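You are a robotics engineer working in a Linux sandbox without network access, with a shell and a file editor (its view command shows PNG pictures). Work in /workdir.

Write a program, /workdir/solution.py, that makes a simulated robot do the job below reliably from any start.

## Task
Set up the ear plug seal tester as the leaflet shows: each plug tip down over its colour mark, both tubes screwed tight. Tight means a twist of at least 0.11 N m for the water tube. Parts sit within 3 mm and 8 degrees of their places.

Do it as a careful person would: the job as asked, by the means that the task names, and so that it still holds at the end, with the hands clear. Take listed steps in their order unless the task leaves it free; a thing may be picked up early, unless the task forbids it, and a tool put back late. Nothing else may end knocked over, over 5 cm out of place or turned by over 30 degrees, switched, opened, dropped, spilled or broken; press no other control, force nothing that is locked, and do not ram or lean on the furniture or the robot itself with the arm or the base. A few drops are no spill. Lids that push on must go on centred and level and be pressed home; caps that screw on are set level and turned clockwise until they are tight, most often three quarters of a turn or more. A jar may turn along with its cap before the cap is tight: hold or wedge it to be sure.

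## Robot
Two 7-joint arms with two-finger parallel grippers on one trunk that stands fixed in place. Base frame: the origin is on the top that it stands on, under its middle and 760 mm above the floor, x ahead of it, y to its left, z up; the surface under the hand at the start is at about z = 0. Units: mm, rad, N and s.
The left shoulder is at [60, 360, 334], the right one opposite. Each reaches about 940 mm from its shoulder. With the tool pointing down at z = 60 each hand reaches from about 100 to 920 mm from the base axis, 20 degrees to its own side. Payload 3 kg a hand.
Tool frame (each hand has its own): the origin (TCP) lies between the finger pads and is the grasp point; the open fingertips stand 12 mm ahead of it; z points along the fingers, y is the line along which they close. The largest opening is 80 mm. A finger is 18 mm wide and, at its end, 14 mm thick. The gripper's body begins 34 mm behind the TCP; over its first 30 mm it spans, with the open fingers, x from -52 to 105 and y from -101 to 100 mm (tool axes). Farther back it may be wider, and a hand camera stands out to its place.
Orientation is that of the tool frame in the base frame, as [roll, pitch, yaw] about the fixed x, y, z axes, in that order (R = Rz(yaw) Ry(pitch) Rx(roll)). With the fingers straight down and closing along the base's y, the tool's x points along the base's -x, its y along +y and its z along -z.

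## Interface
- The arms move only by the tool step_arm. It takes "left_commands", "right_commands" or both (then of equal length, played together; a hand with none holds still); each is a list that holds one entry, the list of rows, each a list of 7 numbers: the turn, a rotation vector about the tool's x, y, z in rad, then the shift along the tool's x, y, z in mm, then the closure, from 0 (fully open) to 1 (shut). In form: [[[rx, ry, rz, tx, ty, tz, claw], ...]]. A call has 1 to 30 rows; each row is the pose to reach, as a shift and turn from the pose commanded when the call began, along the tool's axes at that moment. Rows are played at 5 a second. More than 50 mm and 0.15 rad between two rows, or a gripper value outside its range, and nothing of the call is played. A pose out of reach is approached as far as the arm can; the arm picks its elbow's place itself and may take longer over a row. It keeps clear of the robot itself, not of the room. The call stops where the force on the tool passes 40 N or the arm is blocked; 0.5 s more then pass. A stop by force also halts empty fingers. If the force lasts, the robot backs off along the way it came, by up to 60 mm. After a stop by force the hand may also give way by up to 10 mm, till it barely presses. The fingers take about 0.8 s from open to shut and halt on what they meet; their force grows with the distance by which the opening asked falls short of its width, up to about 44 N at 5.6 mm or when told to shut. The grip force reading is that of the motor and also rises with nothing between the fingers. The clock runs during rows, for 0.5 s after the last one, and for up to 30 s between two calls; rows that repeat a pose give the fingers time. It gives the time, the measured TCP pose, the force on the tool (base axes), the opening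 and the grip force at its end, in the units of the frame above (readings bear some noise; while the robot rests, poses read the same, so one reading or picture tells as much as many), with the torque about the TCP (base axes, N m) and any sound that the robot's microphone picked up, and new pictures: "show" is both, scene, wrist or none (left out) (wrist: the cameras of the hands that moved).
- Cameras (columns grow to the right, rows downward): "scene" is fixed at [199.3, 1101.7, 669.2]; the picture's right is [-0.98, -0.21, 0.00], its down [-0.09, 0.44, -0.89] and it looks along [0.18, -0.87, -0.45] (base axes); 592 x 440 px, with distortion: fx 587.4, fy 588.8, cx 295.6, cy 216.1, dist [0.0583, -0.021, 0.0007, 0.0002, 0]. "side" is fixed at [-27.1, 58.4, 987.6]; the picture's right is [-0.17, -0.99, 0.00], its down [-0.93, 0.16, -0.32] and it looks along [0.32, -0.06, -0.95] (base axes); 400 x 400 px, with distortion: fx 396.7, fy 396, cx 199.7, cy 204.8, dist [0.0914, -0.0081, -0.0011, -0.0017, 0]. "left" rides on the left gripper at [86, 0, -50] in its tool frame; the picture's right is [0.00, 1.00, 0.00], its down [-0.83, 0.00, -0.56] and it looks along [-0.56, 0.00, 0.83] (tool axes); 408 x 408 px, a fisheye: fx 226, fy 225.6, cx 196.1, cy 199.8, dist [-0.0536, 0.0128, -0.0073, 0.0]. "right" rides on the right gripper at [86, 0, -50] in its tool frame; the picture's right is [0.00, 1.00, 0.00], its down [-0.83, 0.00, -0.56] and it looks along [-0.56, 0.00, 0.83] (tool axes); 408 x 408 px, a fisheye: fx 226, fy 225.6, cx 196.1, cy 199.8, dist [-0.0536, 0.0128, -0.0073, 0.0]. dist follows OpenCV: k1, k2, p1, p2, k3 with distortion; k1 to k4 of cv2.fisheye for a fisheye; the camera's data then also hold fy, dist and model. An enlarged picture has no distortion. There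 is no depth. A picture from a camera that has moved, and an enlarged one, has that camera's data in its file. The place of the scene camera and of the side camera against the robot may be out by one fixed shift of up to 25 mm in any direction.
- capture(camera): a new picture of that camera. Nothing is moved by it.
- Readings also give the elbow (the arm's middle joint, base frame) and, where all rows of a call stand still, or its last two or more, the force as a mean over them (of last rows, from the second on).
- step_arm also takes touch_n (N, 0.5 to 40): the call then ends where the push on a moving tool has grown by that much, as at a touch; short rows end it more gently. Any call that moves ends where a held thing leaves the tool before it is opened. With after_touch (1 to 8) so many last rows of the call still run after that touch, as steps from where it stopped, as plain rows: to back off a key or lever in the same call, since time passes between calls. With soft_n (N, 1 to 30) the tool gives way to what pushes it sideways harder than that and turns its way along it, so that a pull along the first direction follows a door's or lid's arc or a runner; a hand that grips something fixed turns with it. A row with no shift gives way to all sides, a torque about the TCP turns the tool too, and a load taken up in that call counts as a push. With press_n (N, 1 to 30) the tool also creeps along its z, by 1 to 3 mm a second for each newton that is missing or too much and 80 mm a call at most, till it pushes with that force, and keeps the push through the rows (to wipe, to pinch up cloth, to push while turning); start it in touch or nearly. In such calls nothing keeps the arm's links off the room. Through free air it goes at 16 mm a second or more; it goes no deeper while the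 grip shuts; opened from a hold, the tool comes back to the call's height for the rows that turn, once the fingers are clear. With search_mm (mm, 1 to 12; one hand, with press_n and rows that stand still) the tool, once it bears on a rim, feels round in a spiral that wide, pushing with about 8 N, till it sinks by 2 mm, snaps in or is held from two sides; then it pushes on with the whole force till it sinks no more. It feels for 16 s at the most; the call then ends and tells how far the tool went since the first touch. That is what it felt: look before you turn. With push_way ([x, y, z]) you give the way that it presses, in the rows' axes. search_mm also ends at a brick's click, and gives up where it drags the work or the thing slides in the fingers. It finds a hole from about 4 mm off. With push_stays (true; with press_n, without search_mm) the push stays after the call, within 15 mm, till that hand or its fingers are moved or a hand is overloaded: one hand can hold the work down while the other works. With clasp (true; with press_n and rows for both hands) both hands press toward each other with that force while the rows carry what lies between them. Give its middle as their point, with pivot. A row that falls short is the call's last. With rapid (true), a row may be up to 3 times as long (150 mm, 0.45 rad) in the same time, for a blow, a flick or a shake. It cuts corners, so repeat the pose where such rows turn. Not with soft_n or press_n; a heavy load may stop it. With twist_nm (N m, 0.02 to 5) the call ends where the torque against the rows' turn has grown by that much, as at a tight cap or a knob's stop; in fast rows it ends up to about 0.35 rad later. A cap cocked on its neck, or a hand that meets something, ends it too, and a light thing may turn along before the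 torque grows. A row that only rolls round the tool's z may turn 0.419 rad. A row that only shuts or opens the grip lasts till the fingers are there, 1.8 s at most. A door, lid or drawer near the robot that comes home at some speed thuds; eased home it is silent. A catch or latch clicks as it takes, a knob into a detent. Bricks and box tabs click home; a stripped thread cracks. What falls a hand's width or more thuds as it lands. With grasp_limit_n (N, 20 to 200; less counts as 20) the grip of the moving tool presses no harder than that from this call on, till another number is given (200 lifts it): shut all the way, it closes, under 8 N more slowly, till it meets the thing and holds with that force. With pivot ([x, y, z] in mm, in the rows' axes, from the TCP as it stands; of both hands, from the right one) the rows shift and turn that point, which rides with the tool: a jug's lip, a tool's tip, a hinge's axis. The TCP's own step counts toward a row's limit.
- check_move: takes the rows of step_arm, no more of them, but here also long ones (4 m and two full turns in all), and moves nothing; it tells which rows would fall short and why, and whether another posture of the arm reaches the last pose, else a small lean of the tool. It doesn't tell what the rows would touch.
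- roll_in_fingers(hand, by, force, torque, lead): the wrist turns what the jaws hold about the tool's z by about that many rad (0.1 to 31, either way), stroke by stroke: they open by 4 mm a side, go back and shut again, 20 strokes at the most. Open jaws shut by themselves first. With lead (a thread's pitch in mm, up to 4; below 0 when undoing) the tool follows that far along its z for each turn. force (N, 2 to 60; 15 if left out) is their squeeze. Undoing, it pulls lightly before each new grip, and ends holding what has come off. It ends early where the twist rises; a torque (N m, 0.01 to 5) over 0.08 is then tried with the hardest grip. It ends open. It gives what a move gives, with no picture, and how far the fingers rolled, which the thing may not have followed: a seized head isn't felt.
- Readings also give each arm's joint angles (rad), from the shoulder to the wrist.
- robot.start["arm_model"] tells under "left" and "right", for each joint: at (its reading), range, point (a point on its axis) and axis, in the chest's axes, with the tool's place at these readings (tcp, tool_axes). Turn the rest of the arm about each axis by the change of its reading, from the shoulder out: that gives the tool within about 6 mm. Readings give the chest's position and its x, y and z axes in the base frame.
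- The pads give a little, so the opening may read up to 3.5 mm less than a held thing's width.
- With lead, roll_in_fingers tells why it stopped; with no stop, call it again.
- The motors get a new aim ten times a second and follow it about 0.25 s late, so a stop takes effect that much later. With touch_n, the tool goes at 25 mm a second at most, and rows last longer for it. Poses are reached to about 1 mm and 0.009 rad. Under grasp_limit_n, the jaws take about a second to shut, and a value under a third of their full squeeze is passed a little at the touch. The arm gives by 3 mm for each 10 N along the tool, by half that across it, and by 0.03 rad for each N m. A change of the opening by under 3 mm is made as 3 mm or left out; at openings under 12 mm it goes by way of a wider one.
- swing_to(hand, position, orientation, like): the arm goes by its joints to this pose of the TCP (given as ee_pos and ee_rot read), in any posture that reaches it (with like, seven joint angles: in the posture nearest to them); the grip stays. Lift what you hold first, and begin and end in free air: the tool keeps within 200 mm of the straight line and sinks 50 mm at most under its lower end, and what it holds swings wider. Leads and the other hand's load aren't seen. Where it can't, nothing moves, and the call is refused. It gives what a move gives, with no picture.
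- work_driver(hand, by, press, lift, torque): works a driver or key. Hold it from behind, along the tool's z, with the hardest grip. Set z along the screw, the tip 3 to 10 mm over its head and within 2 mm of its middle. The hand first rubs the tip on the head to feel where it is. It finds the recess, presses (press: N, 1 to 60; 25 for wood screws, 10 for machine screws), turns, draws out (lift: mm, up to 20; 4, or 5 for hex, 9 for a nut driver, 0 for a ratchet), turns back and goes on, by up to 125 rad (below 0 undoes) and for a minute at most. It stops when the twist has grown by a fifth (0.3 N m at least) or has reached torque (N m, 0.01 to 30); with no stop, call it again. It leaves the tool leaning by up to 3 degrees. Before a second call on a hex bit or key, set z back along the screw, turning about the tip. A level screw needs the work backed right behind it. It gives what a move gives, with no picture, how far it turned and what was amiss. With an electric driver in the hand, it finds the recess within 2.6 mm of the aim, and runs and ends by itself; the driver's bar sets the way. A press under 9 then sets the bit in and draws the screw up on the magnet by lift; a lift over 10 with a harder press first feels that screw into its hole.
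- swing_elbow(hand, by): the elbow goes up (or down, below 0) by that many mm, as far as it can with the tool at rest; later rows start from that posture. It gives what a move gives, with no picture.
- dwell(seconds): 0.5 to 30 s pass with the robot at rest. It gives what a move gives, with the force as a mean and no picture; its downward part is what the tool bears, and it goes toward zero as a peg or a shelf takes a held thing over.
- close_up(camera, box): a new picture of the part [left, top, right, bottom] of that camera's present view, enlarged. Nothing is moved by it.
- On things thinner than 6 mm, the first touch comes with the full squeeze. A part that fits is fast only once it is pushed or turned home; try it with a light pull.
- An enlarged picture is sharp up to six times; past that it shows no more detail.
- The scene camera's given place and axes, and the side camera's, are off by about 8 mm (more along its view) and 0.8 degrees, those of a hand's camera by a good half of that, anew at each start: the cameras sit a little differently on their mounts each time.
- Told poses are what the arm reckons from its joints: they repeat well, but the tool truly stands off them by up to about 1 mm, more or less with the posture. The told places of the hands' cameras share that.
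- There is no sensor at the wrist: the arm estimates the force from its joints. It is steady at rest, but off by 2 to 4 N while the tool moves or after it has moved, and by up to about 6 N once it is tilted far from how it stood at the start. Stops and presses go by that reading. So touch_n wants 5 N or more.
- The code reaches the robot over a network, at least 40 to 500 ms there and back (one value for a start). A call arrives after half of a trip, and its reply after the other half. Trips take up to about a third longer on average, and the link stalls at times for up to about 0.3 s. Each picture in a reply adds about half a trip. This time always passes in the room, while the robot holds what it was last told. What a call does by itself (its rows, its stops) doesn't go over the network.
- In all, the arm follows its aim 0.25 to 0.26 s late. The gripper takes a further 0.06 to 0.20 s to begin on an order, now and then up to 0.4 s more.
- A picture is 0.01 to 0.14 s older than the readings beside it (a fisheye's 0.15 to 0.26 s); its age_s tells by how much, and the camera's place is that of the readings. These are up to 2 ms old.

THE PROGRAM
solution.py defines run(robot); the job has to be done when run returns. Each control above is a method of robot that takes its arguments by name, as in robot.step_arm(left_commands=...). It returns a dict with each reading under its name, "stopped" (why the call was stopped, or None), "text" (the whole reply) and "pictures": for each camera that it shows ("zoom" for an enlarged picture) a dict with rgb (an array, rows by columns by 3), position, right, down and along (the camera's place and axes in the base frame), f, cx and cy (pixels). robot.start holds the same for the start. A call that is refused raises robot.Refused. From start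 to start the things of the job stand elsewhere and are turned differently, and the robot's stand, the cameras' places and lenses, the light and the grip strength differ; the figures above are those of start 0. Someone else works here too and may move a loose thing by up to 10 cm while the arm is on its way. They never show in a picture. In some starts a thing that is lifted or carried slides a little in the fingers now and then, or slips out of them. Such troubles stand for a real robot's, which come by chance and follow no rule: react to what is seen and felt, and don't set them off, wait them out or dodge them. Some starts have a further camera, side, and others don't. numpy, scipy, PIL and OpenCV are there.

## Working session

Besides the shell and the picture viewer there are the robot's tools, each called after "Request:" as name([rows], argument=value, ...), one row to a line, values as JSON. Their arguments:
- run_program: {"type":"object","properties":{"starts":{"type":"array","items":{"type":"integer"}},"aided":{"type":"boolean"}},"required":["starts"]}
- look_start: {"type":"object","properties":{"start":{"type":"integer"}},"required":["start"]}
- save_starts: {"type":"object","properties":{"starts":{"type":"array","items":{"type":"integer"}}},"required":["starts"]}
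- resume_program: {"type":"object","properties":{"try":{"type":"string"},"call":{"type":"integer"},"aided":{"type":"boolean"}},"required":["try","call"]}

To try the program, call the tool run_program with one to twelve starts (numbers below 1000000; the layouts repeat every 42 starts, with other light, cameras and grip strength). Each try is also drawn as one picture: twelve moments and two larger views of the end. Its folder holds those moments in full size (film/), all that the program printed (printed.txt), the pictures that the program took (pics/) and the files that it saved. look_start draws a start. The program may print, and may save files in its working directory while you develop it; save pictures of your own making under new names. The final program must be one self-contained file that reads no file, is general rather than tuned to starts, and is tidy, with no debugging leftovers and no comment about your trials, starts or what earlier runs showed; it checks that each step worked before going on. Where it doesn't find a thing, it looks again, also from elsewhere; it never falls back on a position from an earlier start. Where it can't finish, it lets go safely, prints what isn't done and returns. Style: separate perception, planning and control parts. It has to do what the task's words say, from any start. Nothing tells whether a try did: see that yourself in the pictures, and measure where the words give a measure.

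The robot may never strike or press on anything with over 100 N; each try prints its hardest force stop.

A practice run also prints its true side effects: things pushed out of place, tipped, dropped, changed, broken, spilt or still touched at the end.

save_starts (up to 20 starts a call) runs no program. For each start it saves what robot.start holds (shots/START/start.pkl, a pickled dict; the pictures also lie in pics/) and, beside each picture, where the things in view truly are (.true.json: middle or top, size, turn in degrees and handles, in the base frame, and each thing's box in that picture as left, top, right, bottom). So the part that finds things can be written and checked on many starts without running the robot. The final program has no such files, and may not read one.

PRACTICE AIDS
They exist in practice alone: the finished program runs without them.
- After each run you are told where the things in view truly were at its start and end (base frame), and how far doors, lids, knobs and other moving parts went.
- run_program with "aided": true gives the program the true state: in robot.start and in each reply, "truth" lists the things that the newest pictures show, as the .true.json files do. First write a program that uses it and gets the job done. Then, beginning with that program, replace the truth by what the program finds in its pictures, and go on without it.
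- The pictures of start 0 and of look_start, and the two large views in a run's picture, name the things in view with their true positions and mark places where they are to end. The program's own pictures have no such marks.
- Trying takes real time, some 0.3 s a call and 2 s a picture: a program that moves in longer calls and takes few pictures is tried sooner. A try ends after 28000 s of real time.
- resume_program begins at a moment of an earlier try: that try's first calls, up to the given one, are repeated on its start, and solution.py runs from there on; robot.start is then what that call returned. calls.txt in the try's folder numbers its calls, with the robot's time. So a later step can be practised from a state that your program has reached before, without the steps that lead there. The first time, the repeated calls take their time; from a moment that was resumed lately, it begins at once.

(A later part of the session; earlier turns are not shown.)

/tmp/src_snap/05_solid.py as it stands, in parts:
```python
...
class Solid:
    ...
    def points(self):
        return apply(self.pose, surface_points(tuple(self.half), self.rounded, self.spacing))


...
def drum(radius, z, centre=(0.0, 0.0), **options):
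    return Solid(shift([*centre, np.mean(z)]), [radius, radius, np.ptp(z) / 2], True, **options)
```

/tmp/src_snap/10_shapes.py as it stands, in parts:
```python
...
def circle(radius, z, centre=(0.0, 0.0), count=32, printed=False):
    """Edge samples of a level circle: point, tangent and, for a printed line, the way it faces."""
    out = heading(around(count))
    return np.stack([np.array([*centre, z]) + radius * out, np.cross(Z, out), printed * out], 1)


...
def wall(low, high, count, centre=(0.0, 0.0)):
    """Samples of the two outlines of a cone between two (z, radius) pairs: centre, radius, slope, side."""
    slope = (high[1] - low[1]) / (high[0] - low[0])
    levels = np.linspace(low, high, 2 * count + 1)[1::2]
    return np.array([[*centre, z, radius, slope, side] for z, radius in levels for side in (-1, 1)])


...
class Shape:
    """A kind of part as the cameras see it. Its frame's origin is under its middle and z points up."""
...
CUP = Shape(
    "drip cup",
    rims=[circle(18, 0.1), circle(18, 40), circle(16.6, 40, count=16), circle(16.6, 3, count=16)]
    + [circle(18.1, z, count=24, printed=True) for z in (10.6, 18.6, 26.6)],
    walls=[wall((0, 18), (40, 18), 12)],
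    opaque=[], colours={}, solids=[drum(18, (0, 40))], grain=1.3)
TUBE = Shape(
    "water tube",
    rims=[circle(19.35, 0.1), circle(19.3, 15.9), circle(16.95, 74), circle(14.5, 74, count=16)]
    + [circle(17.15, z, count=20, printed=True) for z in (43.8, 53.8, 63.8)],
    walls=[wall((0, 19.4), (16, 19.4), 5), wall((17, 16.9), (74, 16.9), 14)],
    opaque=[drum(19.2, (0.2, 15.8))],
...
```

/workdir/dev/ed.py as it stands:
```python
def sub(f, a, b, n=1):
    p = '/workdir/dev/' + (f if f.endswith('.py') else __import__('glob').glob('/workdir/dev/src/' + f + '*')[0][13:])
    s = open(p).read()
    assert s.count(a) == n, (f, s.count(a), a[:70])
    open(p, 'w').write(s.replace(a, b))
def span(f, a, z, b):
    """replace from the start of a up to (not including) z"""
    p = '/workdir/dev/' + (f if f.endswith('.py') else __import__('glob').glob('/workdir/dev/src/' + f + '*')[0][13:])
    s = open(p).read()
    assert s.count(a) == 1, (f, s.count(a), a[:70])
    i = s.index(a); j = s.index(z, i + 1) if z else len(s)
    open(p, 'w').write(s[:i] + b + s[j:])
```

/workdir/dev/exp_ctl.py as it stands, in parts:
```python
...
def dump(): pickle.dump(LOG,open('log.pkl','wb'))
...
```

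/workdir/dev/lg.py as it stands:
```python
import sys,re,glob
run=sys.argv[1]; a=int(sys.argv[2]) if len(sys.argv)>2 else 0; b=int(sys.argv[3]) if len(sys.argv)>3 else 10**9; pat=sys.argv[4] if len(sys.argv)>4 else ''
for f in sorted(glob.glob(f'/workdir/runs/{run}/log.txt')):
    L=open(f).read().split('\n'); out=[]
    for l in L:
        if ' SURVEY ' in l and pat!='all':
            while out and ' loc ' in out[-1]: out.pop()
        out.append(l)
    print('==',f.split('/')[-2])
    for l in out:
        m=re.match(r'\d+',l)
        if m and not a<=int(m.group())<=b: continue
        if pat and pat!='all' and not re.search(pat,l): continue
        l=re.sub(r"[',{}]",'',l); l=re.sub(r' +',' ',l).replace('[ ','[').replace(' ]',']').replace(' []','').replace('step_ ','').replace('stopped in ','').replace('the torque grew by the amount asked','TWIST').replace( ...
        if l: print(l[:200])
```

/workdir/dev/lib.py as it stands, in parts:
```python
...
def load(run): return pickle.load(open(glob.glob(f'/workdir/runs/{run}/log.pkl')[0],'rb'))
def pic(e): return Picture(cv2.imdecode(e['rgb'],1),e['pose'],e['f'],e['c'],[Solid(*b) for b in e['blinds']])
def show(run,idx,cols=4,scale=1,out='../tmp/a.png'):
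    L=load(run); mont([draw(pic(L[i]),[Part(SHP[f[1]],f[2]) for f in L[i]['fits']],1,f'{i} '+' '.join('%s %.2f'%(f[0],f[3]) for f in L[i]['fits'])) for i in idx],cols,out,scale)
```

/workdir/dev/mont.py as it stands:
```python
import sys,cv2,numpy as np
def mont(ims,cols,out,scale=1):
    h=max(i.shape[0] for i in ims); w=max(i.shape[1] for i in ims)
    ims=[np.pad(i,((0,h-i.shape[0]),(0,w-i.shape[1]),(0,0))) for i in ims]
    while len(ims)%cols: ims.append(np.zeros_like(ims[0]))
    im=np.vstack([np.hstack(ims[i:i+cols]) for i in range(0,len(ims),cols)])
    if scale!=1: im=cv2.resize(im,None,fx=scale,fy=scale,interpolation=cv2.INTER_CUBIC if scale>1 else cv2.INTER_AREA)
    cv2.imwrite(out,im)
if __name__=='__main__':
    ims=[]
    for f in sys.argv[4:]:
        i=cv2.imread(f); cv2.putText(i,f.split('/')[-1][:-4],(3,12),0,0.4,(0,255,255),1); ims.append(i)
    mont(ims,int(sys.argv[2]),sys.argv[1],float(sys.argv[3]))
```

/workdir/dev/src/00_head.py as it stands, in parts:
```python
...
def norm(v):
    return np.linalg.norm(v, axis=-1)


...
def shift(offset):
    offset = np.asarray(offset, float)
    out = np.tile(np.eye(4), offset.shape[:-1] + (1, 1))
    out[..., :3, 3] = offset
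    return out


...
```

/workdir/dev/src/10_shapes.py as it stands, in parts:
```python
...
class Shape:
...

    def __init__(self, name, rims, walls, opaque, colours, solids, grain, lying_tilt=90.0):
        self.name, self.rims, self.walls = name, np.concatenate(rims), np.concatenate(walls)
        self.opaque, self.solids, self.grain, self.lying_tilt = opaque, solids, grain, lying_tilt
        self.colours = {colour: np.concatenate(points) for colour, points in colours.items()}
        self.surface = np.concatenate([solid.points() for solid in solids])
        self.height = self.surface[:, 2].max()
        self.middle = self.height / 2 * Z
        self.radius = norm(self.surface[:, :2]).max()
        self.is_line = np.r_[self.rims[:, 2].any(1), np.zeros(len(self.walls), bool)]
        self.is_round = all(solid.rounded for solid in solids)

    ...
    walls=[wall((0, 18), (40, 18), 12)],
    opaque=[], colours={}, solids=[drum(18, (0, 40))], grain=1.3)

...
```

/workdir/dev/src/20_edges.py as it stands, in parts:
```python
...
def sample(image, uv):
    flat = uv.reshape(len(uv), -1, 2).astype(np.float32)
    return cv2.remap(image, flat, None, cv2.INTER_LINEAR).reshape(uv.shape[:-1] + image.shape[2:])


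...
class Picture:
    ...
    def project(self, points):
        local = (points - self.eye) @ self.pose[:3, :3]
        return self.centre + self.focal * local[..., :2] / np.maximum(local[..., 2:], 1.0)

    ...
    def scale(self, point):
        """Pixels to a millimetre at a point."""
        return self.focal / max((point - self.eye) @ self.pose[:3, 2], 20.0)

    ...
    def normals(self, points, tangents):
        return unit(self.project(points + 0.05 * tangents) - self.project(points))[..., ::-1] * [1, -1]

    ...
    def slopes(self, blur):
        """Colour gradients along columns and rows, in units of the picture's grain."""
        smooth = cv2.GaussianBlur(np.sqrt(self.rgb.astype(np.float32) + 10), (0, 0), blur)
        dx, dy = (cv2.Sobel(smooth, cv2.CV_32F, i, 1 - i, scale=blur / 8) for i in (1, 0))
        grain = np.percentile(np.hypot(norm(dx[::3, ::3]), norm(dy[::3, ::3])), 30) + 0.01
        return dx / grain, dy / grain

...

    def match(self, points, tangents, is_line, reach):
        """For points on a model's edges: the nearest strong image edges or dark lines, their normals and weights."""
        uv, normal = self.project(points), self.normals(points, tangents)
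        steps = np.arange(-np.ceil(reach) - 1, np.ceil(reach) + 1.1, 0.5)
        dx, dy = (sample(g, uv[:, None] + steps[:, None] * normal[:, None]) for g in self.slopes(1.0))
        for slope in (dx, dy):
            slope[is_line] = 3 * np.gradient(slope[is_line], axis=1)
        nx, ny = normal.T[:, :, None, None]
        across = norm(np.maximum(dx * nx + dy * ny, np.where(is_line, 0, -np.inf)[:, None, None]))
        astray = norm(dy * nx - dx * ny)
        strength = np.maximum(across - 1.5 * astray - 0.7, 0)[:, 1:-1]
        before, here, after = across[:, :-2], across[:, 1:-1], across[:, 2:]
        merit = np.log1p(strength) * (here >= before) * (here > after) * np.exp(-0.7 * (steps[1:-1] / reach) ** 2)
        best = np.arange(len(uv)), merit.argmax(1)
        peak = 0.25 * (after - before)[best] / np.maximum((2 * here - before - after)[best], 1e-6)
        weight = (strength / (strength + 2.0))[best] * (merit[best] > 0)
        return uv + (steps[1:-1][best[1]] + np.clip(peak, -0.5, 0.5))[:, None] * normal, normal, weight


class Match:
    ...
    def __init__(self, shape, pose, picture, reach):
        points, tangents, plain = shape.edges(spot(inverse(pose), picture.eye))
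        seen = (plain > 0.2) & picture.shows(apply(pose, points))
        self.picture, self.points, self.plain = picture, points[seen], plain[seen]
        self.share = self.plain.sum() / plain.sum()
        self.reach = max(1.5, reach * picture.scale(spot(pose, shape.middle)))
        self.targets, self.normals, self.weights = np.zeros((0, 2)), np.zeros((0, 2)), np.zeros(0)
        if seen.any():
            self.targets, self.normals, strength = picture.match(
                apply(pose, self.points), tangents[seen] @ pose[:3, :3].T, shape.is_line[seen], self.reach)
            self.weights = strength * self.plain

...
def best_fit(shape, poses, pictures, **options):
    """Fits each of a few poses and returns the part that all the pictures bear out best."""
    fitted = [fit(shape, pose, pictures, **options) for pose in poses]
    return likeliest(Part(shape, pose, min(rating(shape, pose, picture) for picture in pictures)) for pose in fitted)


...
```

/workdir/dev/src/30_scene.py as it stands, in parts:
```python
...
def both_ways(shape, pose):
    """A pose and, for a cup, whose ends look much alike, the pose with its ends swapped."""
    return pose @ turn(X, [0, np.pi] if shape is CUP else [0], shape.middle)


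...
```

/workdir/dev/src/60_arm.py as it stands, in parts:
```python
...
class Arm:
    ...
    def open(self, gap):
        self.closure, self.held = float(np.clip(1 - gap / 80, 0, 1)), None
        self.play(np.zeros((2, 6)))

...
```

```bash
cd /workdir/dev && export OMP_NUM_THREADS=1; ls ../runs | grep 019; python lg.py '019*t121' 0 9999 'SETBACK|PLAN|SURVEY|held|loc' | head -70
```

```text
019_start108
019_start112
019_start113
019_start120
019_start121
019_start128
019_start129
019_start90
019_start92
019_start98
== 019_start121
79 71 SURVEY 9/9 cpu 17
79 71 PLAN right cup [337. -164.6 9.] lean 44 [7.5 0. 34.] open 54 cost 1.3/5.7 cpu 5
83 86 loc cup [421.6 -311.9 27.5] t81 r0.32 | err [91.6 -704.9 9.5] t90 #51
85 89 loc cup [411. -274.1 26.7] t90 r0.16 | err [81. -667.1 8.7] t90 #52
85 89 SETBACK the cup is no longer where it was
155 148 SURVEY 9/9 cpu 22
155 148 PLAN right cup [292.3 210.1 26.6] lean -108 [-7.5 0. 34.] open 54 cost 0.5/12.6 cpu 5
160 165 loc cup [408.1 325.7 24.8] t77 r0.26 | err [78.1 -67.3 6.8] t90 #109
160 165 SETBACK the cup is no longer where it was
266 245 SURVEY 9/9 cpu 28
266 245 PLAN left cup [311.6 215.4 9.] lean 60 [7.5 0. 39.] open 54 cost 1.5/6.7 cpu 5
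270 262 loc cup [215.9 -12.7 19.7] t125 r0.39 | err [-2.1 -401.7 1.7] t90 #196
272 266 loc cup [214.2 -22.5 18.6] t127 r0.20 | err [-3.8 -411.5 0.6] t90 #197
272 266 SETBACK the cup is no longer where it was
366 333 SURVEY 9/9 cpu 24
366 333 PLAN right cup [292.3 210.1 26.6] lean 75 [7.5 0. 34.] open 54 cost 1.7/12.6 cpu 11
371 358 loc cup [245.5 -62.8 44.1] t39 r0.13 | err [27.5 -451.8 26.1] t90 #274
371 358 SETBACK the cup is no longer where it was
492 452 SURVEY 9/9 cpu 30
492 452 PLAN right cup [517. -264.5 17.6] lean -75 [-4. 0. 34.] open 54 cost 1.1/12.0 cpu 8
497 471 loc cup [423.6 -323.5 24.6] t86 r0.34 | err [93.6 -716.5 6.6] t90 #373
499 474 loc cup [423. -319.2 24.1] t88 r0.22 | err [93. -712.2 6.1] t90 #374
499 474 SETBACK the cup is no longer where it was
634 575 SURVEY 9/9 cpu 31
634 575 PLAN right cup [292.3 210.1 26.6] lean -108 [-7.5 0. 34.] open 54 cost 1.6/13.9 cpu 9
639 595 loc cup [329.6 395. 17.6] t92 r0.49 | err [-0.4 2. -0.4] t90 #484
641 598 loc cup [329.9 395.3 17.9] t90 r0.37 | err [-0.1 2.3 -0.1] t90 #485
641 598 PLAN right cup [292.3 210.1 26.6] lean -108 [-7.5 0. 34.] open 54 cost 0.2/12.5 cpu 1
658 631 PLAN left cup [311.6 215.4 9.] lean -44 [-7.5 0. 39.] open 54 cost 0.3/5.3 cpu 3
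664 643 loc cup [308.8 216.1 25.7] t92 r0.58 | err [-0.2 0.1 -1.3] t90 #486
666 647 loc cup [308.7 215.9 25.9] t92 r0.49 | err [-0.3 -0.1 -1.1] t90 #487
666 647 PLAN left cup [311.6 215.4 9.] lean 60 [7.5 0. 39.] open 54 cost 1.0/6.1 cpu 2
672 659 loc cup [307.9 215.1 26.3] t90 r0.52 | err [-1.1 -0.9 -0.7] t90 #488
674 662 loc cup [308.2 215.1 26.6] t90 r0.48 | err [-0.8 -0.9 -0.4] t90 #489
674 662 PLAN left cup [311.6 215.4 9.] lean 60 [7.5 0. 34.] open 54 cost -0.6/4.9 cpu 1
684 680 held cup [312.9 215.4 120.8] t0 r0.59 | err [-1.1 -0.6 2.8] t0 #490
687 686 held cup [311.5 215.2 39.5] t0 r0.54 | err [-0.5 0.2 2.5] t0 #491
691 692 PLAN right cup final lean -0 [0. 0. 34.] open 54 cost 0.4/1.0 cpu 1
697 703 loc cup [312.3 216.7 28.7] t0 r0.52 | err [0.3 0.7 -0.3] t0 #492
699 707 loc cup [312.4 216.8 28.5] t0 r0.44 | err [0.4 0.8 -0.5] t0 #493
699 707 PLAN right cup final lean -0 [0. 0. 34.] open 54 cost -1.0/-0.3 cpu 0
710 723 held cup [296.5 34.6 119.3] t0 r0.52 | err [-0.5 -0.4 0.3] t1 #495
714 728 held cup [296.7 34.1 51.7] t0 r0.54 | err [-0.3 0.1 0.7] t0 #497
722 738 SETBACK no cup was found within reach
830 838 SURVEY 8/8 cpu 29
830 838 PLAN left cup [311.6 215.4 9.] lean 60 [7.5 0. 39.] open 54 cost 4.5/9.7 cpu 3
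834 853 loc cup [214.8 1.1 21.4] t125 r0.38 | err [-82.2 -33.9 -16.6] t0 #586
836 857 loc cup [219.8 14.7 22.8] t32 r0.16 | err [-77.2 -20.3 -15.2] t0 #587
836 857 SETBACK the cup is no longer where it was
962 953 SURVEY 8/8 cpu 30
962 953 PLAN left cup [337. -164.6 9.] lean -44 [-7.5 0. 39.] open 54 cost 0.3/5.3 cpu 1
966 963 loc cup [460.3 572.1 16.4] t91 r0.26 | err [242.3 183.1 -1.6] t90 #688
966 963 SETBACK the cup is no longer where it was
1063 1040 SURVEY 8/8 cpu 29
1063 1040 PLAN left cup [292.3 210.1 26.6] lean -60 [-7.5 0. 34.] open 54 cost 1.3/12.0 cpu 8
1067 1056 loc cup [233.6 -17.7 33.] t73 r0.36 | err [-63.4 -52.7 -5.] t0 #766
1069 1059 loc cup [230.7 -1.5 32.4] t84 r0.24 | err [-66.3 -36.5 -5.6] t0 #767
1069 1059 SETBACK the cup is no longer where it was
1195 1165 SURVEY 8/8 cpu 39
1195 1165 PLAN right cup [292.3 210.1 26.6] lean 90 [15. 0. 20.] open 61 cost 7.4/23.0 cpu 24
1200 1202 loc cup [216.2 390.2 17.2] t92 r0.52 | err [-1.8 1.2 -0.8] t90 #869
1202 1206 loc cup [217. 390.2 18.2] t92 r0.44 | err [-1. 1.2 0.2] t90 #870
1202 1206 SETBACK no cup was found within reach
1251 1257 SURVEY 8/8 cpu 20
1251 1257 PLAN right cup [517. -264.5 17.6] lean -75 [-7.5 0. 34.] open 54 cost 1.5/12.5 cpu 3
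1256 1278 loc cup [466.4 217.6 29.7] t81 r0.43 | err [169.4 182.6 -8.3] t0 #908
1258 1282 loc cup [468.8 204.6 30.] t76 r0.27 | err [171.8 169.6 -8.] t0 #909
1258 1282 SETBACK the cup is no longer where it was
1403 1403 SURVEY 8/8 cpu 48
```

```bash
cd /workdir/dev && export OMP_NUM_THREADS=1; python lg.py '019*t121' 0 270 all | grep -E "loc cup|SURVEY" | cut -c1-100; python lg.py '019*t120' 0 9999 'SETBACK|PLAN|SURVEY|held|loc' | cut -c1-130 | head -50
```

```text
47 41 loc cup [31.7 -290.8 17.6] t90 r0.30 | err [-186.3 -679.8 -0.4] t90 #24
48 41 loc cup [575.5 -360.9 17.8] t102 r0.29 | err [245.5 -753.9 -0.2] t90 #25
49 41 loc cup [264. -180.1 26.] t78 r0.30 | err [46. -569.1 8.] t90 #26
64 57 loc cup [216.9 390.4 17.6] t90 r0.32 | err [-1.1 1.4 -0.4] t90 #38
65 57 loc cup [329.2 393.9 16.9] t92 r0.39 | err [-0.8 0.9 -1.1] t90 #39
66 57 loc cup [60.4 284.7 17.6] t90 r0.27 | err [-157.6 -104.3 -0.4] t90 #40
79 71 loc cup [425.1 -316.3 26.8] t62 r0.44 | err [95.1 -709.3 8.8] t90 #50
79 71 SURVEY 9/9 cpu 17
83 86 loc cup [421.6 -311.9 27.5] t81 r0.32 | err [91.6 -704.9 9.5] t90 #51
85 89 loc cup [411. -274.1 26.7] t90 r0.16 | err [81. -667.1 8.7] t90 #52
107 103 loc cup [32.2 -290.2 17.6] t90 r0.29 | err [-185.8 -679.2 -0.4] t90 #69
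108 103 loc cup [264.3 -180.2 26.9] t78 r0.30 | err [46.3 -569.2 8.9] t90 #70
109 103 loc cup [50.8 -286.5 17.6] t90 r0.28 | err [-167.2 -675.5 -0.4] t90 #71
124 120 loc cup [216.9 390.8 17.6] t90 r0.33 | err [-1.1 1.8 -0.4] t90 #83
125 120 loc cup [329.5 396.8 9.9] t93 r0.40 | err [-0.5 3.8 -8.1] t90 #84
126 120 loc cup [60.6 285.1 17.6] t90 r0.27 | err [-157.4 -103.9 -0.4] t90 #85
139 134 loc cup [425.3 -315.9 26.8] t62 r0.43 | err [95.3 -708.9 8.8] t90 #95
140 134 loc cup [580. -356.8 17.4] t81 r0.30 | err [250. -749.8 -0.6] t90 #96
141 134 loc cup [559.1 -394.2 17.7] t99 r0.29 | err [229.1 -787.2 -0.3] t90 #97
142 134 loc cup [702.4 -414.3 18.5] t85 r0.31 | err [372.4 -807.3 0.5] t90 #98
155 148 loc cup [423.7 317.6 26.6] t90 r0.36 | err [93.7 -75.4 8.6] t90 #108
155 148 SURVEY 9/9 cpu 22
160 165 loc cup [408.1 325.7 24.8] t77 r0.26 | err [78.1 -67.3 6.8] t90 #109
183 177 loc cup [36.8 -289.5 17.6] t90 r0.29 | err [-181.2 -678.5 -0.4] t90 #127
184 177 loc cup [264.3 -180.1 26.2] t78 r0.30 | err [46.3 -569.1 8.2] t90 #128
185 177 loc cup [246. -241.5 27.2] t98 r0.27 | err [28. -630.5 9.2] t90 #129
186 177 loc cup [72.8 -279.6 24.9] t36 r0.19 | err [-145.2 -668.6 6.9] t90 #130
201 193 loc cup [329.6 394.6 17.1] t92 r0.40 | err [-0.4 1.6 -0.9] t90 #142
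202 193 loc cup [217.1 391. 17.6] t90 r0.33 | err [-0.9 2. -0.4] t90 #143
203 193 loc cup [61.1 285.5 17.6] t90 r0.26 | err [-156.9 -103.5 -0.4] t90 #144
204 193 loc cup [463. 493.6 17.6] t90 r0.16 | err [133. 100.6 -0.4] t90 #145
217 207 loc cup [425.5 -316.8 26.6] t61 r0.44 | err [95.5 -709.8 8.6] t90 #155
218 207 loc cup [580.2 -357. 18.] t81 r0.30 | err [250.2 -750. 0.] t90 #156
219 207 loc cup [705.1 -414.8 17.6] t90 r0.26 | err [375.1 -807.8 -0.4] t90 #157
220 207 loc cup [464.2 14.8 25.2] t90 r0.39 | err [134.2 -378.2 7.2] t90 #158
233 220 loc cup [426. 315.2 26.6] t61 r0.37 | err [96. -77.8 8.6] t90 #168
234 220 loc cup [216.9 389.4 17.6] t90 r0.29 | err [-1.1 0.4 -0.4] t90 #169
235 220 loc cup [464.3 -9.4 21.5] t90 r0.34 | err [134.3 -402.4 3.5] t90 #170
236 220 loc cup [462.7 216.8 17.6] t90 r0.38 | err [132.7 -176.2 -0.4] t90 #171
249 232 loc cup [229.6 -75.3 28.2] t79 r0.36 | err [11.6 -464.3 10.2] t90 #181
250 232 loc cup [296.4 -34.7 31.6] t3 r0.55 | err [-33.6 -427.7 13.6] t90 #182
251 232 loc cup [261.3 -179. 26.8] t87 r0.25 | err [43.3 -568. 8.8] t90 #183
252 232 loc cup [230.3 -197. 31.1] t79 r0.31 | err [12.3 -586. 13.1] t90 #184
265 245 loc cup [229.3 -67.8 35.5] t94 r0.34 | err [11.3 -456.8 17.5] t90 #194
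266 245 loc cup [228.1 -3. 24.9] t80 r0.40 | err [10.1 -392. 6.9] t90 #195
266 245 SURVEY 9/9 cpu 28
270 262 loc cup [215.9 -12.7 19.7] t125 r0.39 | err [-2.1 -401.7 1.7] t90 #196
== 019_start120
176 145 SURVEY 9/9 cpu 36
176 145 PLAN right cup final lean -0 [0. 0. 34.] open 54 cost 0.3/0.8 cpu 2
180 156 loc cup [297.2 244.6 28.8] t0 r0.51 | err [-0.8 0.6 -0.2] t0 #129
182 159 loc cup [297.3 244.4 28.8] t0 r0.42 | err [-0.7 0.4 -0.2] t0 #130
182 159 PLAN right cup final lean -0 [0. 0. 34.] open 54 cost -1.0/-0.5 cpu 0
192 173 held cup [296.4 34.5 119.5] t1 r0.46 | err [-1.6 0.5 0.5] t0 #132
196 179 held cup [295.2 35.2 52.2] t0 r0.51 | err [-2.8 0.2 0.2] t1 #134
204 189 PLAN right cup [337.7 -163.9 9.] lean 60 [7.5 0. 39.] open 54 cost 1.6/7.4 cpu 4
210 205 loc cup [164.5 152.4 17.7] t90 r0.46 | err [-3.5 1.4 -0.3] t90 #137
212 209 loc cup [165. 152.8 18.2] t90 r0.37 | err [-3. 1.8 0.2] t90 #138
212 209 PLAN right cup [349.3 -274.5 26.6] lean -108 [-7.5 0. 34.] open 54 cost 0.1/13.0 cpu 3
217 218 loc cup [164.1 152.9 17.6] t90 r0.47 | err [-3.9 1.9 -0.4] t90 #139
219 221 loc cup [165.1 153.1 18.2] t91 r0.47 | err [-2.9 2.1 0.2] t90 #140
219 221 PLAN right cup [349.3 -274.5 26.6] lean -108 [-7.5 0. 34.] open 54 cost -0.9/11.9 cpu 2
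227 240 SETBACK swing_to was refused: it found no way there; nothing moved
249 292 PLAN right cup [349.3 -274.5 26.6] lean -60 [-7.5 0. 34.] open 54 cost 0.4/10.8 cpu 3
256 306 loc cup [362.4 -290.3 26.6] t90 r0.37 | err [-0.6 -0.3 -0.4] t90 #141
258 309 loc cup [362. -289.1 20.1] t89 r0.32 | err [-1. 0.9 -6.9] t90 #142
258 309 PLAN right cup [337.7 -163.9 9.] lean -44 [-7.5 0. 39.] open 54 cost 2.5/7.5 cpu 1
261 316 SETBACK swing_to was refused: it found no way there; nothing moved
267 325 loc cup [363.6 -288.7 24.5] t93 r0.43 | err [0.6 1.3 -2.5] t90 #143
269 329 loc cup [363.7 -288.6 26.5] t90 r0.35 | err [0.7 1.4 -0.5] t90 #144
269 329 PLAN right cup [337.7 -163.9 9.] lean -44 [-7.5 0. 39.] open 54 cost 0.6/5.6 cpu 2
279 348 held cup [337.5 -163.1 118.4] t0 r0.31 | err [-1.5 0.9 0.4] t179 #145
282 353 held cup [338.8 -163.9 38.4] t0 r0.30 | err [-1.2 2.1 0.4] t180 #146
286 360 PLAN left cup final lean -0 [0. 0. 34.] open 54 cost 0.4/1.0 cpu 1
292 372 loc cup [339.2 -167.1 28.9] t0 r0.27 | err [1.2 -1.1 -0.1] t180 #147
294 376 loc cup [339.4 -167.1 28.9] t0 r0.25 | err [1.4 -1.1 -0.1] t180 #148
294 376 SETBACK the cup is no longer where it was
471 516 SURVEY 8/8 cpu 41
471 516 PLAN left cup [337.7 -163.9 9.] lean 60 [7.5 0. 39.] open 54 cost 1.3/6.5 cpu 5
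477 536 loc cup [219.1 -13.8 19.2] t142 r0.32 | err [-77.9 -47.8 -18.8] t0 #289
479 540 loc cup [214.6 -28.2 20.3] t38 r0.19 | err [-82.4 -62.2 -17.7] t0 #290
479 540 SETBACK the cup is no longer where it was
542 591 SURVEY 8/8 cpu 16
542 591 PLAN left cup [349.3 -274.5 26.6] lean -90 [-7.5 0. 34.] open 54 cost 1.7/13.1 cpu 2
546 601 loc cup [414.1 325.8 26.2] t79 r0.31 | err [117.1 291.8 -11.8] t0 #340
548 604 loc cup [405.9 326.5 22.2] t79 r0.28 | err [108.9 292.5 -15.8] t0 #341
548 604 PLAN left cup [337.7 -163.9 9.] lean -26 [-4. 0. 39.] open 54 cost 0.8/4.7 cpu 1
554 613 loc cup [394.8 331. 26.1] t92 r0.33 | err [97.8 297. -11.9] t0 #342
556 617 loc cup [397.4 330.9 24.1] t93 r0.23 | err [100.4 296.9 -13.9] t0 #343
556 617 SETBACK the cup is no longer where it was
620 666 SURVEY 8/8 cpu 14
620 666 PLAN left cup [349.3 -274.5 26.6] lean -90 [-7.5 0. 34.] open 54 cost 1.8/13.2 cpu 3
624 677 loc cup [412.2 327.8 25.5] t61 r0.31 | err [115.2 293.8 -12.5] t0 #394
626 681 loc cup [406. 326.7 22.2] t79 r0.27 | err [109. 292.7 -15.8] t0 #395
626 681 PLAN left cup [337.7 -163.9 9.] lean -26 [-4. 0. 39.] open 54 cost 3.7/7.7 cpu 1
632 689 loc cup [391. 330.9 25.3] t93 r0.35 | err [94. 296.9 -12.7] t0 #396
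634 694 loc cup [387.7 330.9 23.4] t93 r0.26 | err [90.7 296.9 -14.6] t0 #397
```

```bash
cd /workdir/dev && export OMP_NUM_THREADS=1; python - <<'E'
from lib import *
A=load('019*t121');B=load('019*t120')
ims=[]
for L,idx in ((A,[24,26,38,39,50,108,158,195,484,485]),(B,[137,138,139,141,147,129])):
    for i in idx:
        im=np.ascontiguousarray(pic(L[i]).rgb[:,:,::-1]); im=cv2.resize(im,(380,380)); cv2.putText(im,f"{i} {L[i]['fits'][-1][3]:.2f}",(3,16),0,0.6,(0,255,255)); ims.append(im)
mont(ims,4,'../tmp/a.png',1)
E
```

```text
(no output)
```

View /workdir/tmp/a.png

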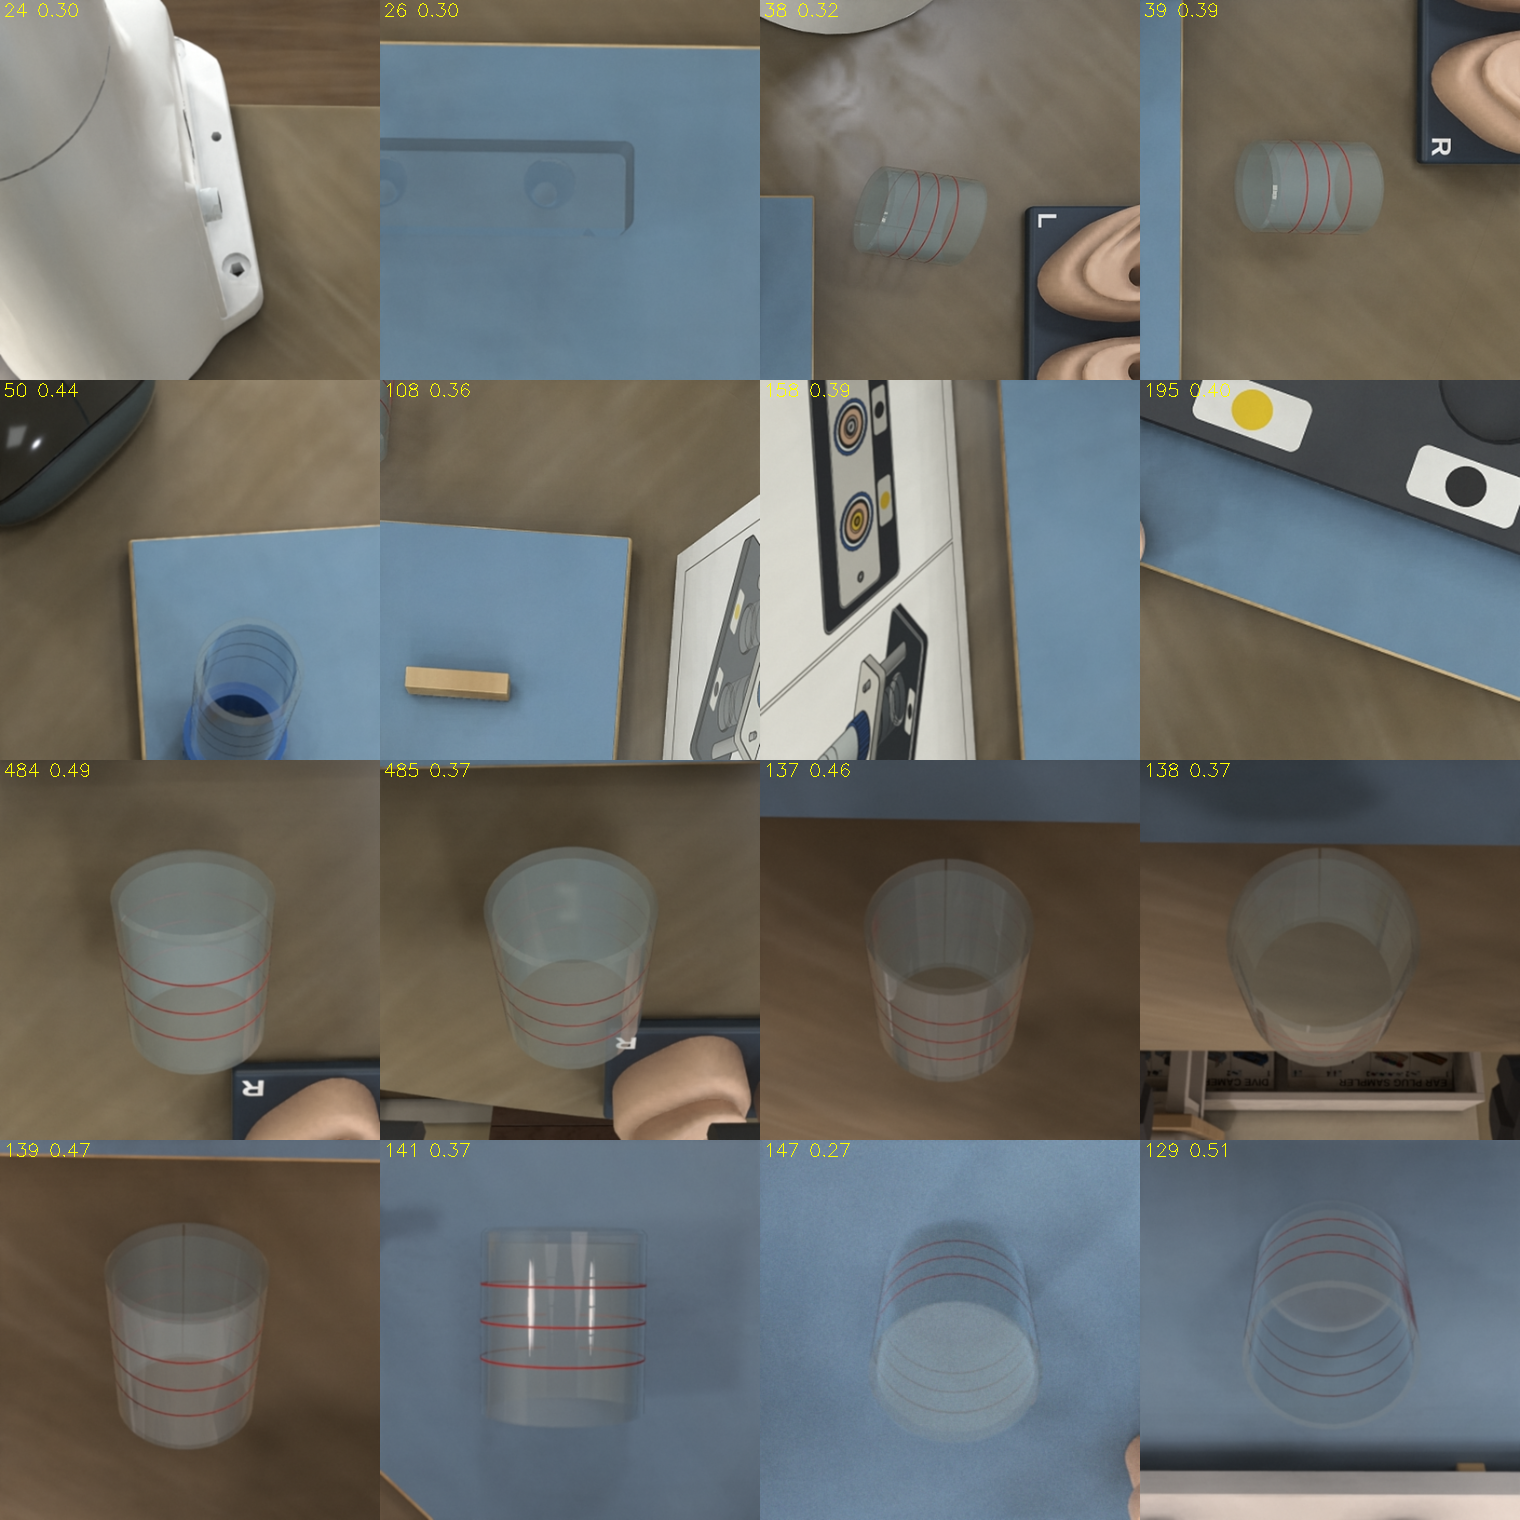

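```bash
cd /workdir/dev && export OMP_NUM_THREADS=1; python - <<'E'
from lib import *
B=load('019*t120')
for i in range(137,149):
    f=B[i]['fits'][-1]; p=pic(B[i]); P=[pic(B[j]) for j in f[5]]
    r=[]
    for pose in both_ways(CUP,f[2]):
        r.append([round(best_fit(CUP,[pose@shift(d*Z)],P).score,2) for d in (-2.8,0,2.8)])
    print(i,f[0],f[2][:3,2],round(f[3],2),r, [ (t['tilt'],t['yaw']) for t in B[i]['truth'] if t['name']=='drip cup'])
show('019*t120',[137,140,141,142,143,144],3)
E
```

```text
137 loc [-1.   -0.03 -0.  ] 0.46 [[np.float64(0.48), np.float64(0.44), np.float64(0.44)], [np.float64(0.44), np.float64(0.49), np.float64(0.49)]] [(90, -89.0), (0, -103.0)]
138 loc [-1.   -0.02 -0.  ] 0.37 [[np.float64(0.38), np.float64(0.37), np.float64(0.37)], [np.float64(0.31), np.float64(0.31), np.float64(0.32)]] [(90, -89.0), (0, -103.0)]
139 loc [-1.   -0.03 -0.  ] 0.47 [[np.float64(0.54), np.float64(0.54), np.float64(0.45)], [np.float64(0.31), np.float64(0.41), np.float64(0.45)]] [(90, -89.0), (0, -103.0)]
140 loc [-1.   -0.03 -0.02] 0.47 [[np.float64(0.47), np.float64(0.47), np.float64(0.47)], [np.float64(0.28), np.float64(0.38), np.float64(0.39)]] [(90, -89.0), (0, -103.0)]
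141 loc [ 0.69 -0.72 -0.  ] 0.37 [[np.float64(0.24), np.float64(0.38), np.float64(0.33)], [np.float64(0.28), np.float64(0.35), np.float64(0.37)]] [(90, 43.0), (0, -103.0)]
142 loc [-0.69  0.72  0.01] 0.32 [[np.float64(0.25), np.float64(0.32), np.float64(0.17)], [np.float64(0.16), np.float64(0.35), np.float64(0.27)]] [(90, 43.0), (0, -103.0)]
143 loc [-0.69  0.72 -0.05] 0.43 [[np.float64(0.31), np.float64(0.43), np.float64(0.26)], [np.float64(0.28), np.float64(0.41), np.float64(0.39)]] [(90, 43.0), (0, -103.0)]
144 loc [-0.69  0.73 -0.  ] 0.35 [[np.float64(0.15), np.float64(0.37), np.float64(0.29)], [np.float64(0.17), np.float64(0.3), np.float64(0.33)]] [(90, 43.0), (0, -103.0)]
145 held [ 0. -0.  1.] 0.31 [[np.float64(0.24), np.float64(0.32), np.float64(0.2)], [np.float64(0.21), np.float64(0.36), np.float64(0.37)]] [(179, 26.0), (0, -103.0)]
146 held [-0.01 -0.    1.  ] 0.3 [[np.float64(0.25), np.float64(0.3), np.float64(0.22)], [np.float64(0.27), np.float64(0.39), np.float64(0.31)]] [(180, 26.0), (0, -103.0)]
147 loc [ 0. -0.  1.] 0.27 [[np.float64(0.28), np.float64(0.28), np.float64(0.28)], [np.float64(0.22), np.float64(0.3), np.float64(0.3)]] [(180, 26.0), (0, -103.0)]
148 loc [-0. -0.  1.] 0.25 [[np.float64(0.24), np.float64(0.24), np.float64(0.24)], [np.float64(0.19), np.float64(0.27), np.float64(0.27)]] [(180, 26.0), (0, -103.0)]
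```

View /workdir/tmp/a.png

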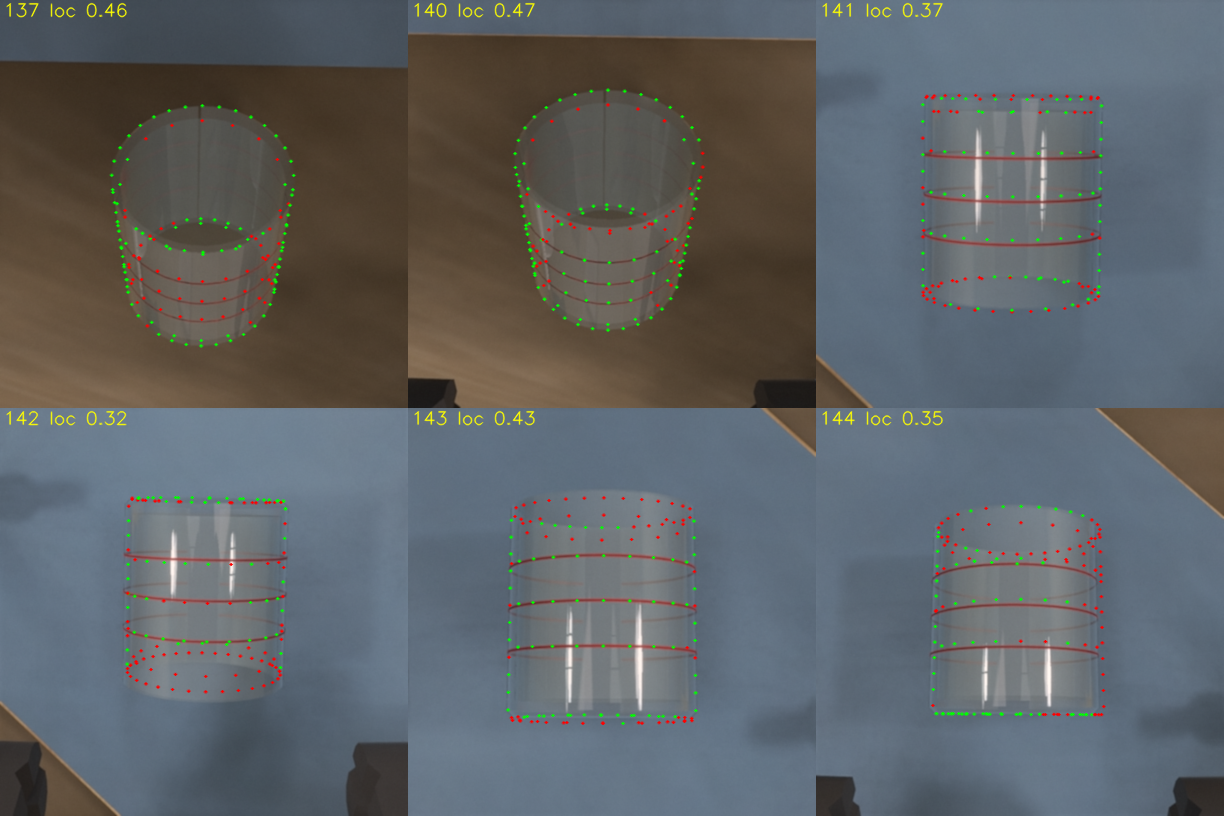

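```bash
cd /workdir/dev && export OMP_NUM_THREADS=1; nproc; cat mkset.py; ls -d ../runs/*/log.pkl | sed 's/.*runs.//;s/.log.pkl//' | tr '\n' ' '
```

```text
1
from lib import *
TN = {'drip cup': 'drip cup', 'ear canal': 'model ear canal', 'yellow plug': 'test ear plug', 'black plug': 'test ear plug', 'deck': 'tester deck', 'water tube': 'water tube'}
D=[]
for f in sorted(glob.glob('/workdir/runs/0[1-9]*/log.pkl')):
    run=f.split('/')[-2]
    if int(run[:3])<14: continue
    try: L=pickle.load(open(f,'rb'))
    except Exception as e: print(run,e); continue
    for i,e in enumerate(L):
        for ft in e.get('fits',[]):
            if ft[1] not in TN or not e['truth']: continue
            p=Part(SHP[ft[1]],ft[2]); T=[t for t in e['truth'] if t['name']==TN[ft[1]]]
            err,dt=99,99
            if T:
                t=min(T,key=lambda t:norm(p.middle-t['centre'])); err=norm(p.middle-t['centre']); dt=abs(tilt(p)-t['tilt'])
            D.append(dict(run=run,i=i,tag=ft[0],name=ft[1],pose=ft[2],score=ft[3],err=err,dt=dt,e={k:e[k] for k in('rgb','pose','f','c','blinds','tool')},guess=ft[4],bench=ft[6][0] if len(ft)>6 and ft[6] else None))
pickle.dump(D,open('/workdir/tmp/set.pkl','wb')); print(len(D))
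007_start1 008_start1 009_start1 010_start1 011_start0 011_start2 011_start33 011_start9 012_start42 012_start44 012_start50 012_start51 012_start53 012_start71 012_start75 012_start78 012_start79 012_start82 013_start1 013_start43 014_start43 014_start46 014_start47 014_start75 015_start43 015_start46 016_start100 016_start84 016_start85 016_start87 016_start89 016_start94 016_start96 016_start97 018_start117 018_start86 018_start88 018_start95 019_start108 019_start112 019_start113 019_start120 019_start121 019_start128 019_start129 019_start90 019_start92 019_start98 
```

```bash
cd /workdir/dev && export OMP_NUM_THREADS=1; sed -i "s/err=err,dt=dt,/err=err,dt=dt,true=t if T else None,/" mkset.py && time python mkset.py && python - <<'E'
from ed import *
span('20', "    def match(self, points, tangents, is_line, reach):", "        before, here, after", '''    def profile(self, uv, normal, steps):
        """The colour slopes across and along edges, at steps along their normals."""
        dx, dy = (sample(slope, uv[:, None] + steps[:, None] * normal[:, None]) for slope in self.slopes(1.0))
        nx, ny = normal.T[:, :, None, None]
        return dx * nx + dy * ny, dy * nx - dx * ny

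    def match(self, points, tangents, inks, reach):
        """For points on a model's edges and printed lines: their likes in the picture, with normals and weights."""
        uv, normal, printed = self.project(points), self.normals(points, tangents), inks.any(1)
        steps = np.arange(-np.ceil(reach) - 1, np.ceil(reach) + 1.1, 0.5)
        across, astray = map(norm, self.profile(uv, normal, steps))
        if printed.any():
            half = max(1.3, 0.35 * self.scale(points[0]))
            flanks = [side * self.profile(uv[printed], normal[printed], steps - side * half)[0] for side in (1, -1)]
            across[printed], astray[printed] = 1.5 * np.sum(flanks * inks[printed, None], -1).min(0), 0
        strength = np.maximum(across - 1.5 * astray - 0.7, 0)[:, 1:-1]
''')
sub('20','shape.is_line[seen]','shape.inks[seen]')
sub('10','grain, lying_tilt=90.0):','grain, lying_tilt=90.0, ink=(-0.6, -0.6, -0.6)):')
sub('10','self.is_line = np.r_[self.rims[:, 2].any(1), np.zeros(len(self.walls), bool)]','self.inks = np.outer(np.r_[self.rims[:, 2].any(1), np.zeros(len(self.walls))], ink)')
sub('10','solids=[drum(18, (0, 40))], grain=1.3)','solids=[drum(18, (0, 40))], grain=1.3, ink=(1.0, -1.0, 0.0))')
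E
cat > cupm.py <<'E'
from lib import *
D=[d for d in pickle.load(open('/workdir/tmp/set.pkl','rb')) if d['name']=='drip cup']
pickle.dump(D,open('/workdir/tmp/cups.pkl','wb'))
T=[d for d in D if d['err']<5 and (d['dt']<12 or d['dt']>168)]
print(len(D),len(T),collections.Counter((d['tag'],round(d['true']['tilt']/30)) for d in T))
def mkcup(r,z0,dz):
    return Shape("drip cup",rims=[circle(18, 0.1), circle(18, 40), circle(16.6, 40, count=16), circle(16.6, 3, count=16)]+[circle(r,z0+dz*k,count=24,printed=True) for k in (-1,0,1)],walls=[wall((0,18),(40,18),12)],opaque=[],colours={},solids=[drum(18,(0,40))],grain=1.3,ink=(1,-1,0))
rng=np.random.default_rng(0)
ly=[d for d in T if 70<d['true']['tilt']<110 and pic(d['e']).scale(d['pose'][:3,3])>3]
up=[d for d in T if d['true']['tilt']<30 and pic(d['e']).scale(d['pose'][:3,3])>3]
up=[up[i] for i in rng.choice(len(up),30,replace=False)]; ly=[ly[i] for i in rng.choice(len(ly),30,replace=False)]
P={id(d):pic(d['e']) for d in up+ly}
for r,z0,dz in [(18.1,18.6,8),(18.1,19.3,8),(18.1,20,8),(18.3,19.3,8),(18.3,20,8),(18.5,20,8),(18.3,20.7,8)]:
    S=mkcup(r,z0,dz)
    print(r,z0,dz,[round(np.mean([best_fit(S,both_ways(CUP,d['pose'])[:1+(G is ly)],[P[id(d)]]).score for d in G]),3) for G in (up,ly)])
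E
time python cupm.py
```

```text
3816
1301 486 Counter({('loc', 0): 180, ('held', 0): 110, ('seat', 0): 77, ('loc', 3): 76, ('loc', 1): 25, ('loc', 6): 12, ('held', 3): 4, ('held', 6): 2})
18.1 18.6 8 [np.float64(0.466), np.float64(0.444)]
18.1 19.3 8 [np.float64(0.504), np.float64(0.5)]
18.1 20 8 [np.float64(0.511), np.float64(0.538)]
18.3 19.3 8 [np.float64(0.483), np.float64(0.494)]
18.3 20 8 [np.float64(0.518), np.float64(0.539)]
18.5 20 8 [np.float64(0.503), np.float64(0.53)]
18.3 20.7 8 [np.float64(0.474), np.float64(0.477)]
real	0m7.371s
user	0m3.485s
sys	0m3.425s

real	0m18.712s
user	0m17.865s
sys	0m0.792s
```

```bash
cd /workdir/dev && export OMP_NUM_THREADS=1; cat > cupm2.py <<'E'
from lib import *
D=pickle.load(open('/workdir/tmp/set.pkl','rb'))
rng=np.random.default_rng(0)
def pick(name,n=25):
    T=[d for d in D if d['name']==name and d['err']<5 and (d['dt']<12 or d['dt']>168) and d['e']['f']/norm(d['pose'][:3,3]-d['e']['pose'][:3,3])>2.6]
    ly=[d for d in T if 70<d['true']['tilt']<110]; up=[d for d in T if d['true']['tilt']<30]
    G=[[g[i] for i in rng.choice(len(g),min(n,len(g)),replace=False)] for g in (up,ly)]
    for g in G:
        for d in g: d['p']=pic(d['e'])
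    return G
def mkcup(ri=16.6,zb=3,rb=16.6,r0=18,z0=0.1,r1=18,z1=40):
    return Shape("drip cup",rims=[circle(r0, z0), circle(r1, z1), circle(ri, 40, count=16), circle(rb, zb, count=16)]+[circle(18.2,z,count=24,printed=True) for z in (12,20,28)],walls=[wall((0,18),(40,18),12)],opaque=[],colours={},solids=[drum(18,(0,40))],grain=1.3,ink=(1,-1,0))
G=pick('drip cup')
for d in G[1]: d['pose']=best_fit(mkcup(),both_ways(CUP,d['pose']),[d['p']]).pose
for k in [{},dict(ri=16.2),dict(ri=16.9),dict(zb=2.3),dict(zb=3.7),dict(rb=16.2),dict(rb=17.2),dict(rb=18),dict(z0=.5),dict(z0=-.4),dict(z1=39.6),dict(z1=40.4)]:
    S=mkcup(**k); print(k,[round(float(np.mean([best_fit(S,[d['pose']],[d['p']]).score for d in g])),3) for g in G])
def mktube(r=17.15,z=53.8,dz=10):
    return Shape("water tube",rims=[circle(19.35, 0.1), circle(19.3, 15.9), circle(16.95, 74), circle(14.5, 74, count=16)]+[circle(r, z+k*dz, count=20, printed=True) for k in (-1,0,1)],walls=[TUBE.walls],opaque=TUBE.opaque,colours={},solids=TUBE.solids,grain=1.8)
G=pick('water tube')
for k in [{},dict(z=53.4),dict(z=54.2),dict(z=54,r=17.3),dict(r=17.0),dict(z=55)]:
    S=mktube(**k); print(k,[round(float(np.mean([best_fit(S,[d['pose']],[d['p']]).score for d in g])),3) for g in G])
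E
time python cupm2.py
```

```text
{} [0.512, 0.565]
{'ri': 16.2} [0.486, 0.559]
{'ri': 16.9} [0.486, 0.566]
{'zb': 2.3} [0.512, 0.555]
{'zb': 3.7} [0.494, 0.544]
{'rb': 16.2} [0.5, 0.558]
{'rb': 17.2} [0.49, 0.561]
{'rb': 18} [0.49, 0.551]
{'z0': 0.5} [0.524, 0.564]
{'z0': -0.4} [0.498, 0.537]
{'z1': 39.6} [0.499, 0.524]
{'z1': 40.4} [0.498, 0.546]
{} [0.564, 0.561]
{'z': 53.4} [0.548, 0.53]
{'z': 54.2} [0.565, 0.561]
{'z': 54, 'r': 17.3} [0.556, 0.565]
{'r': 17.0} [0.566, 0.557]
{'z': 55} [0.533, 0.478]
real	0m17.894s
user	0m17.103s
sys	0m0.765s
```

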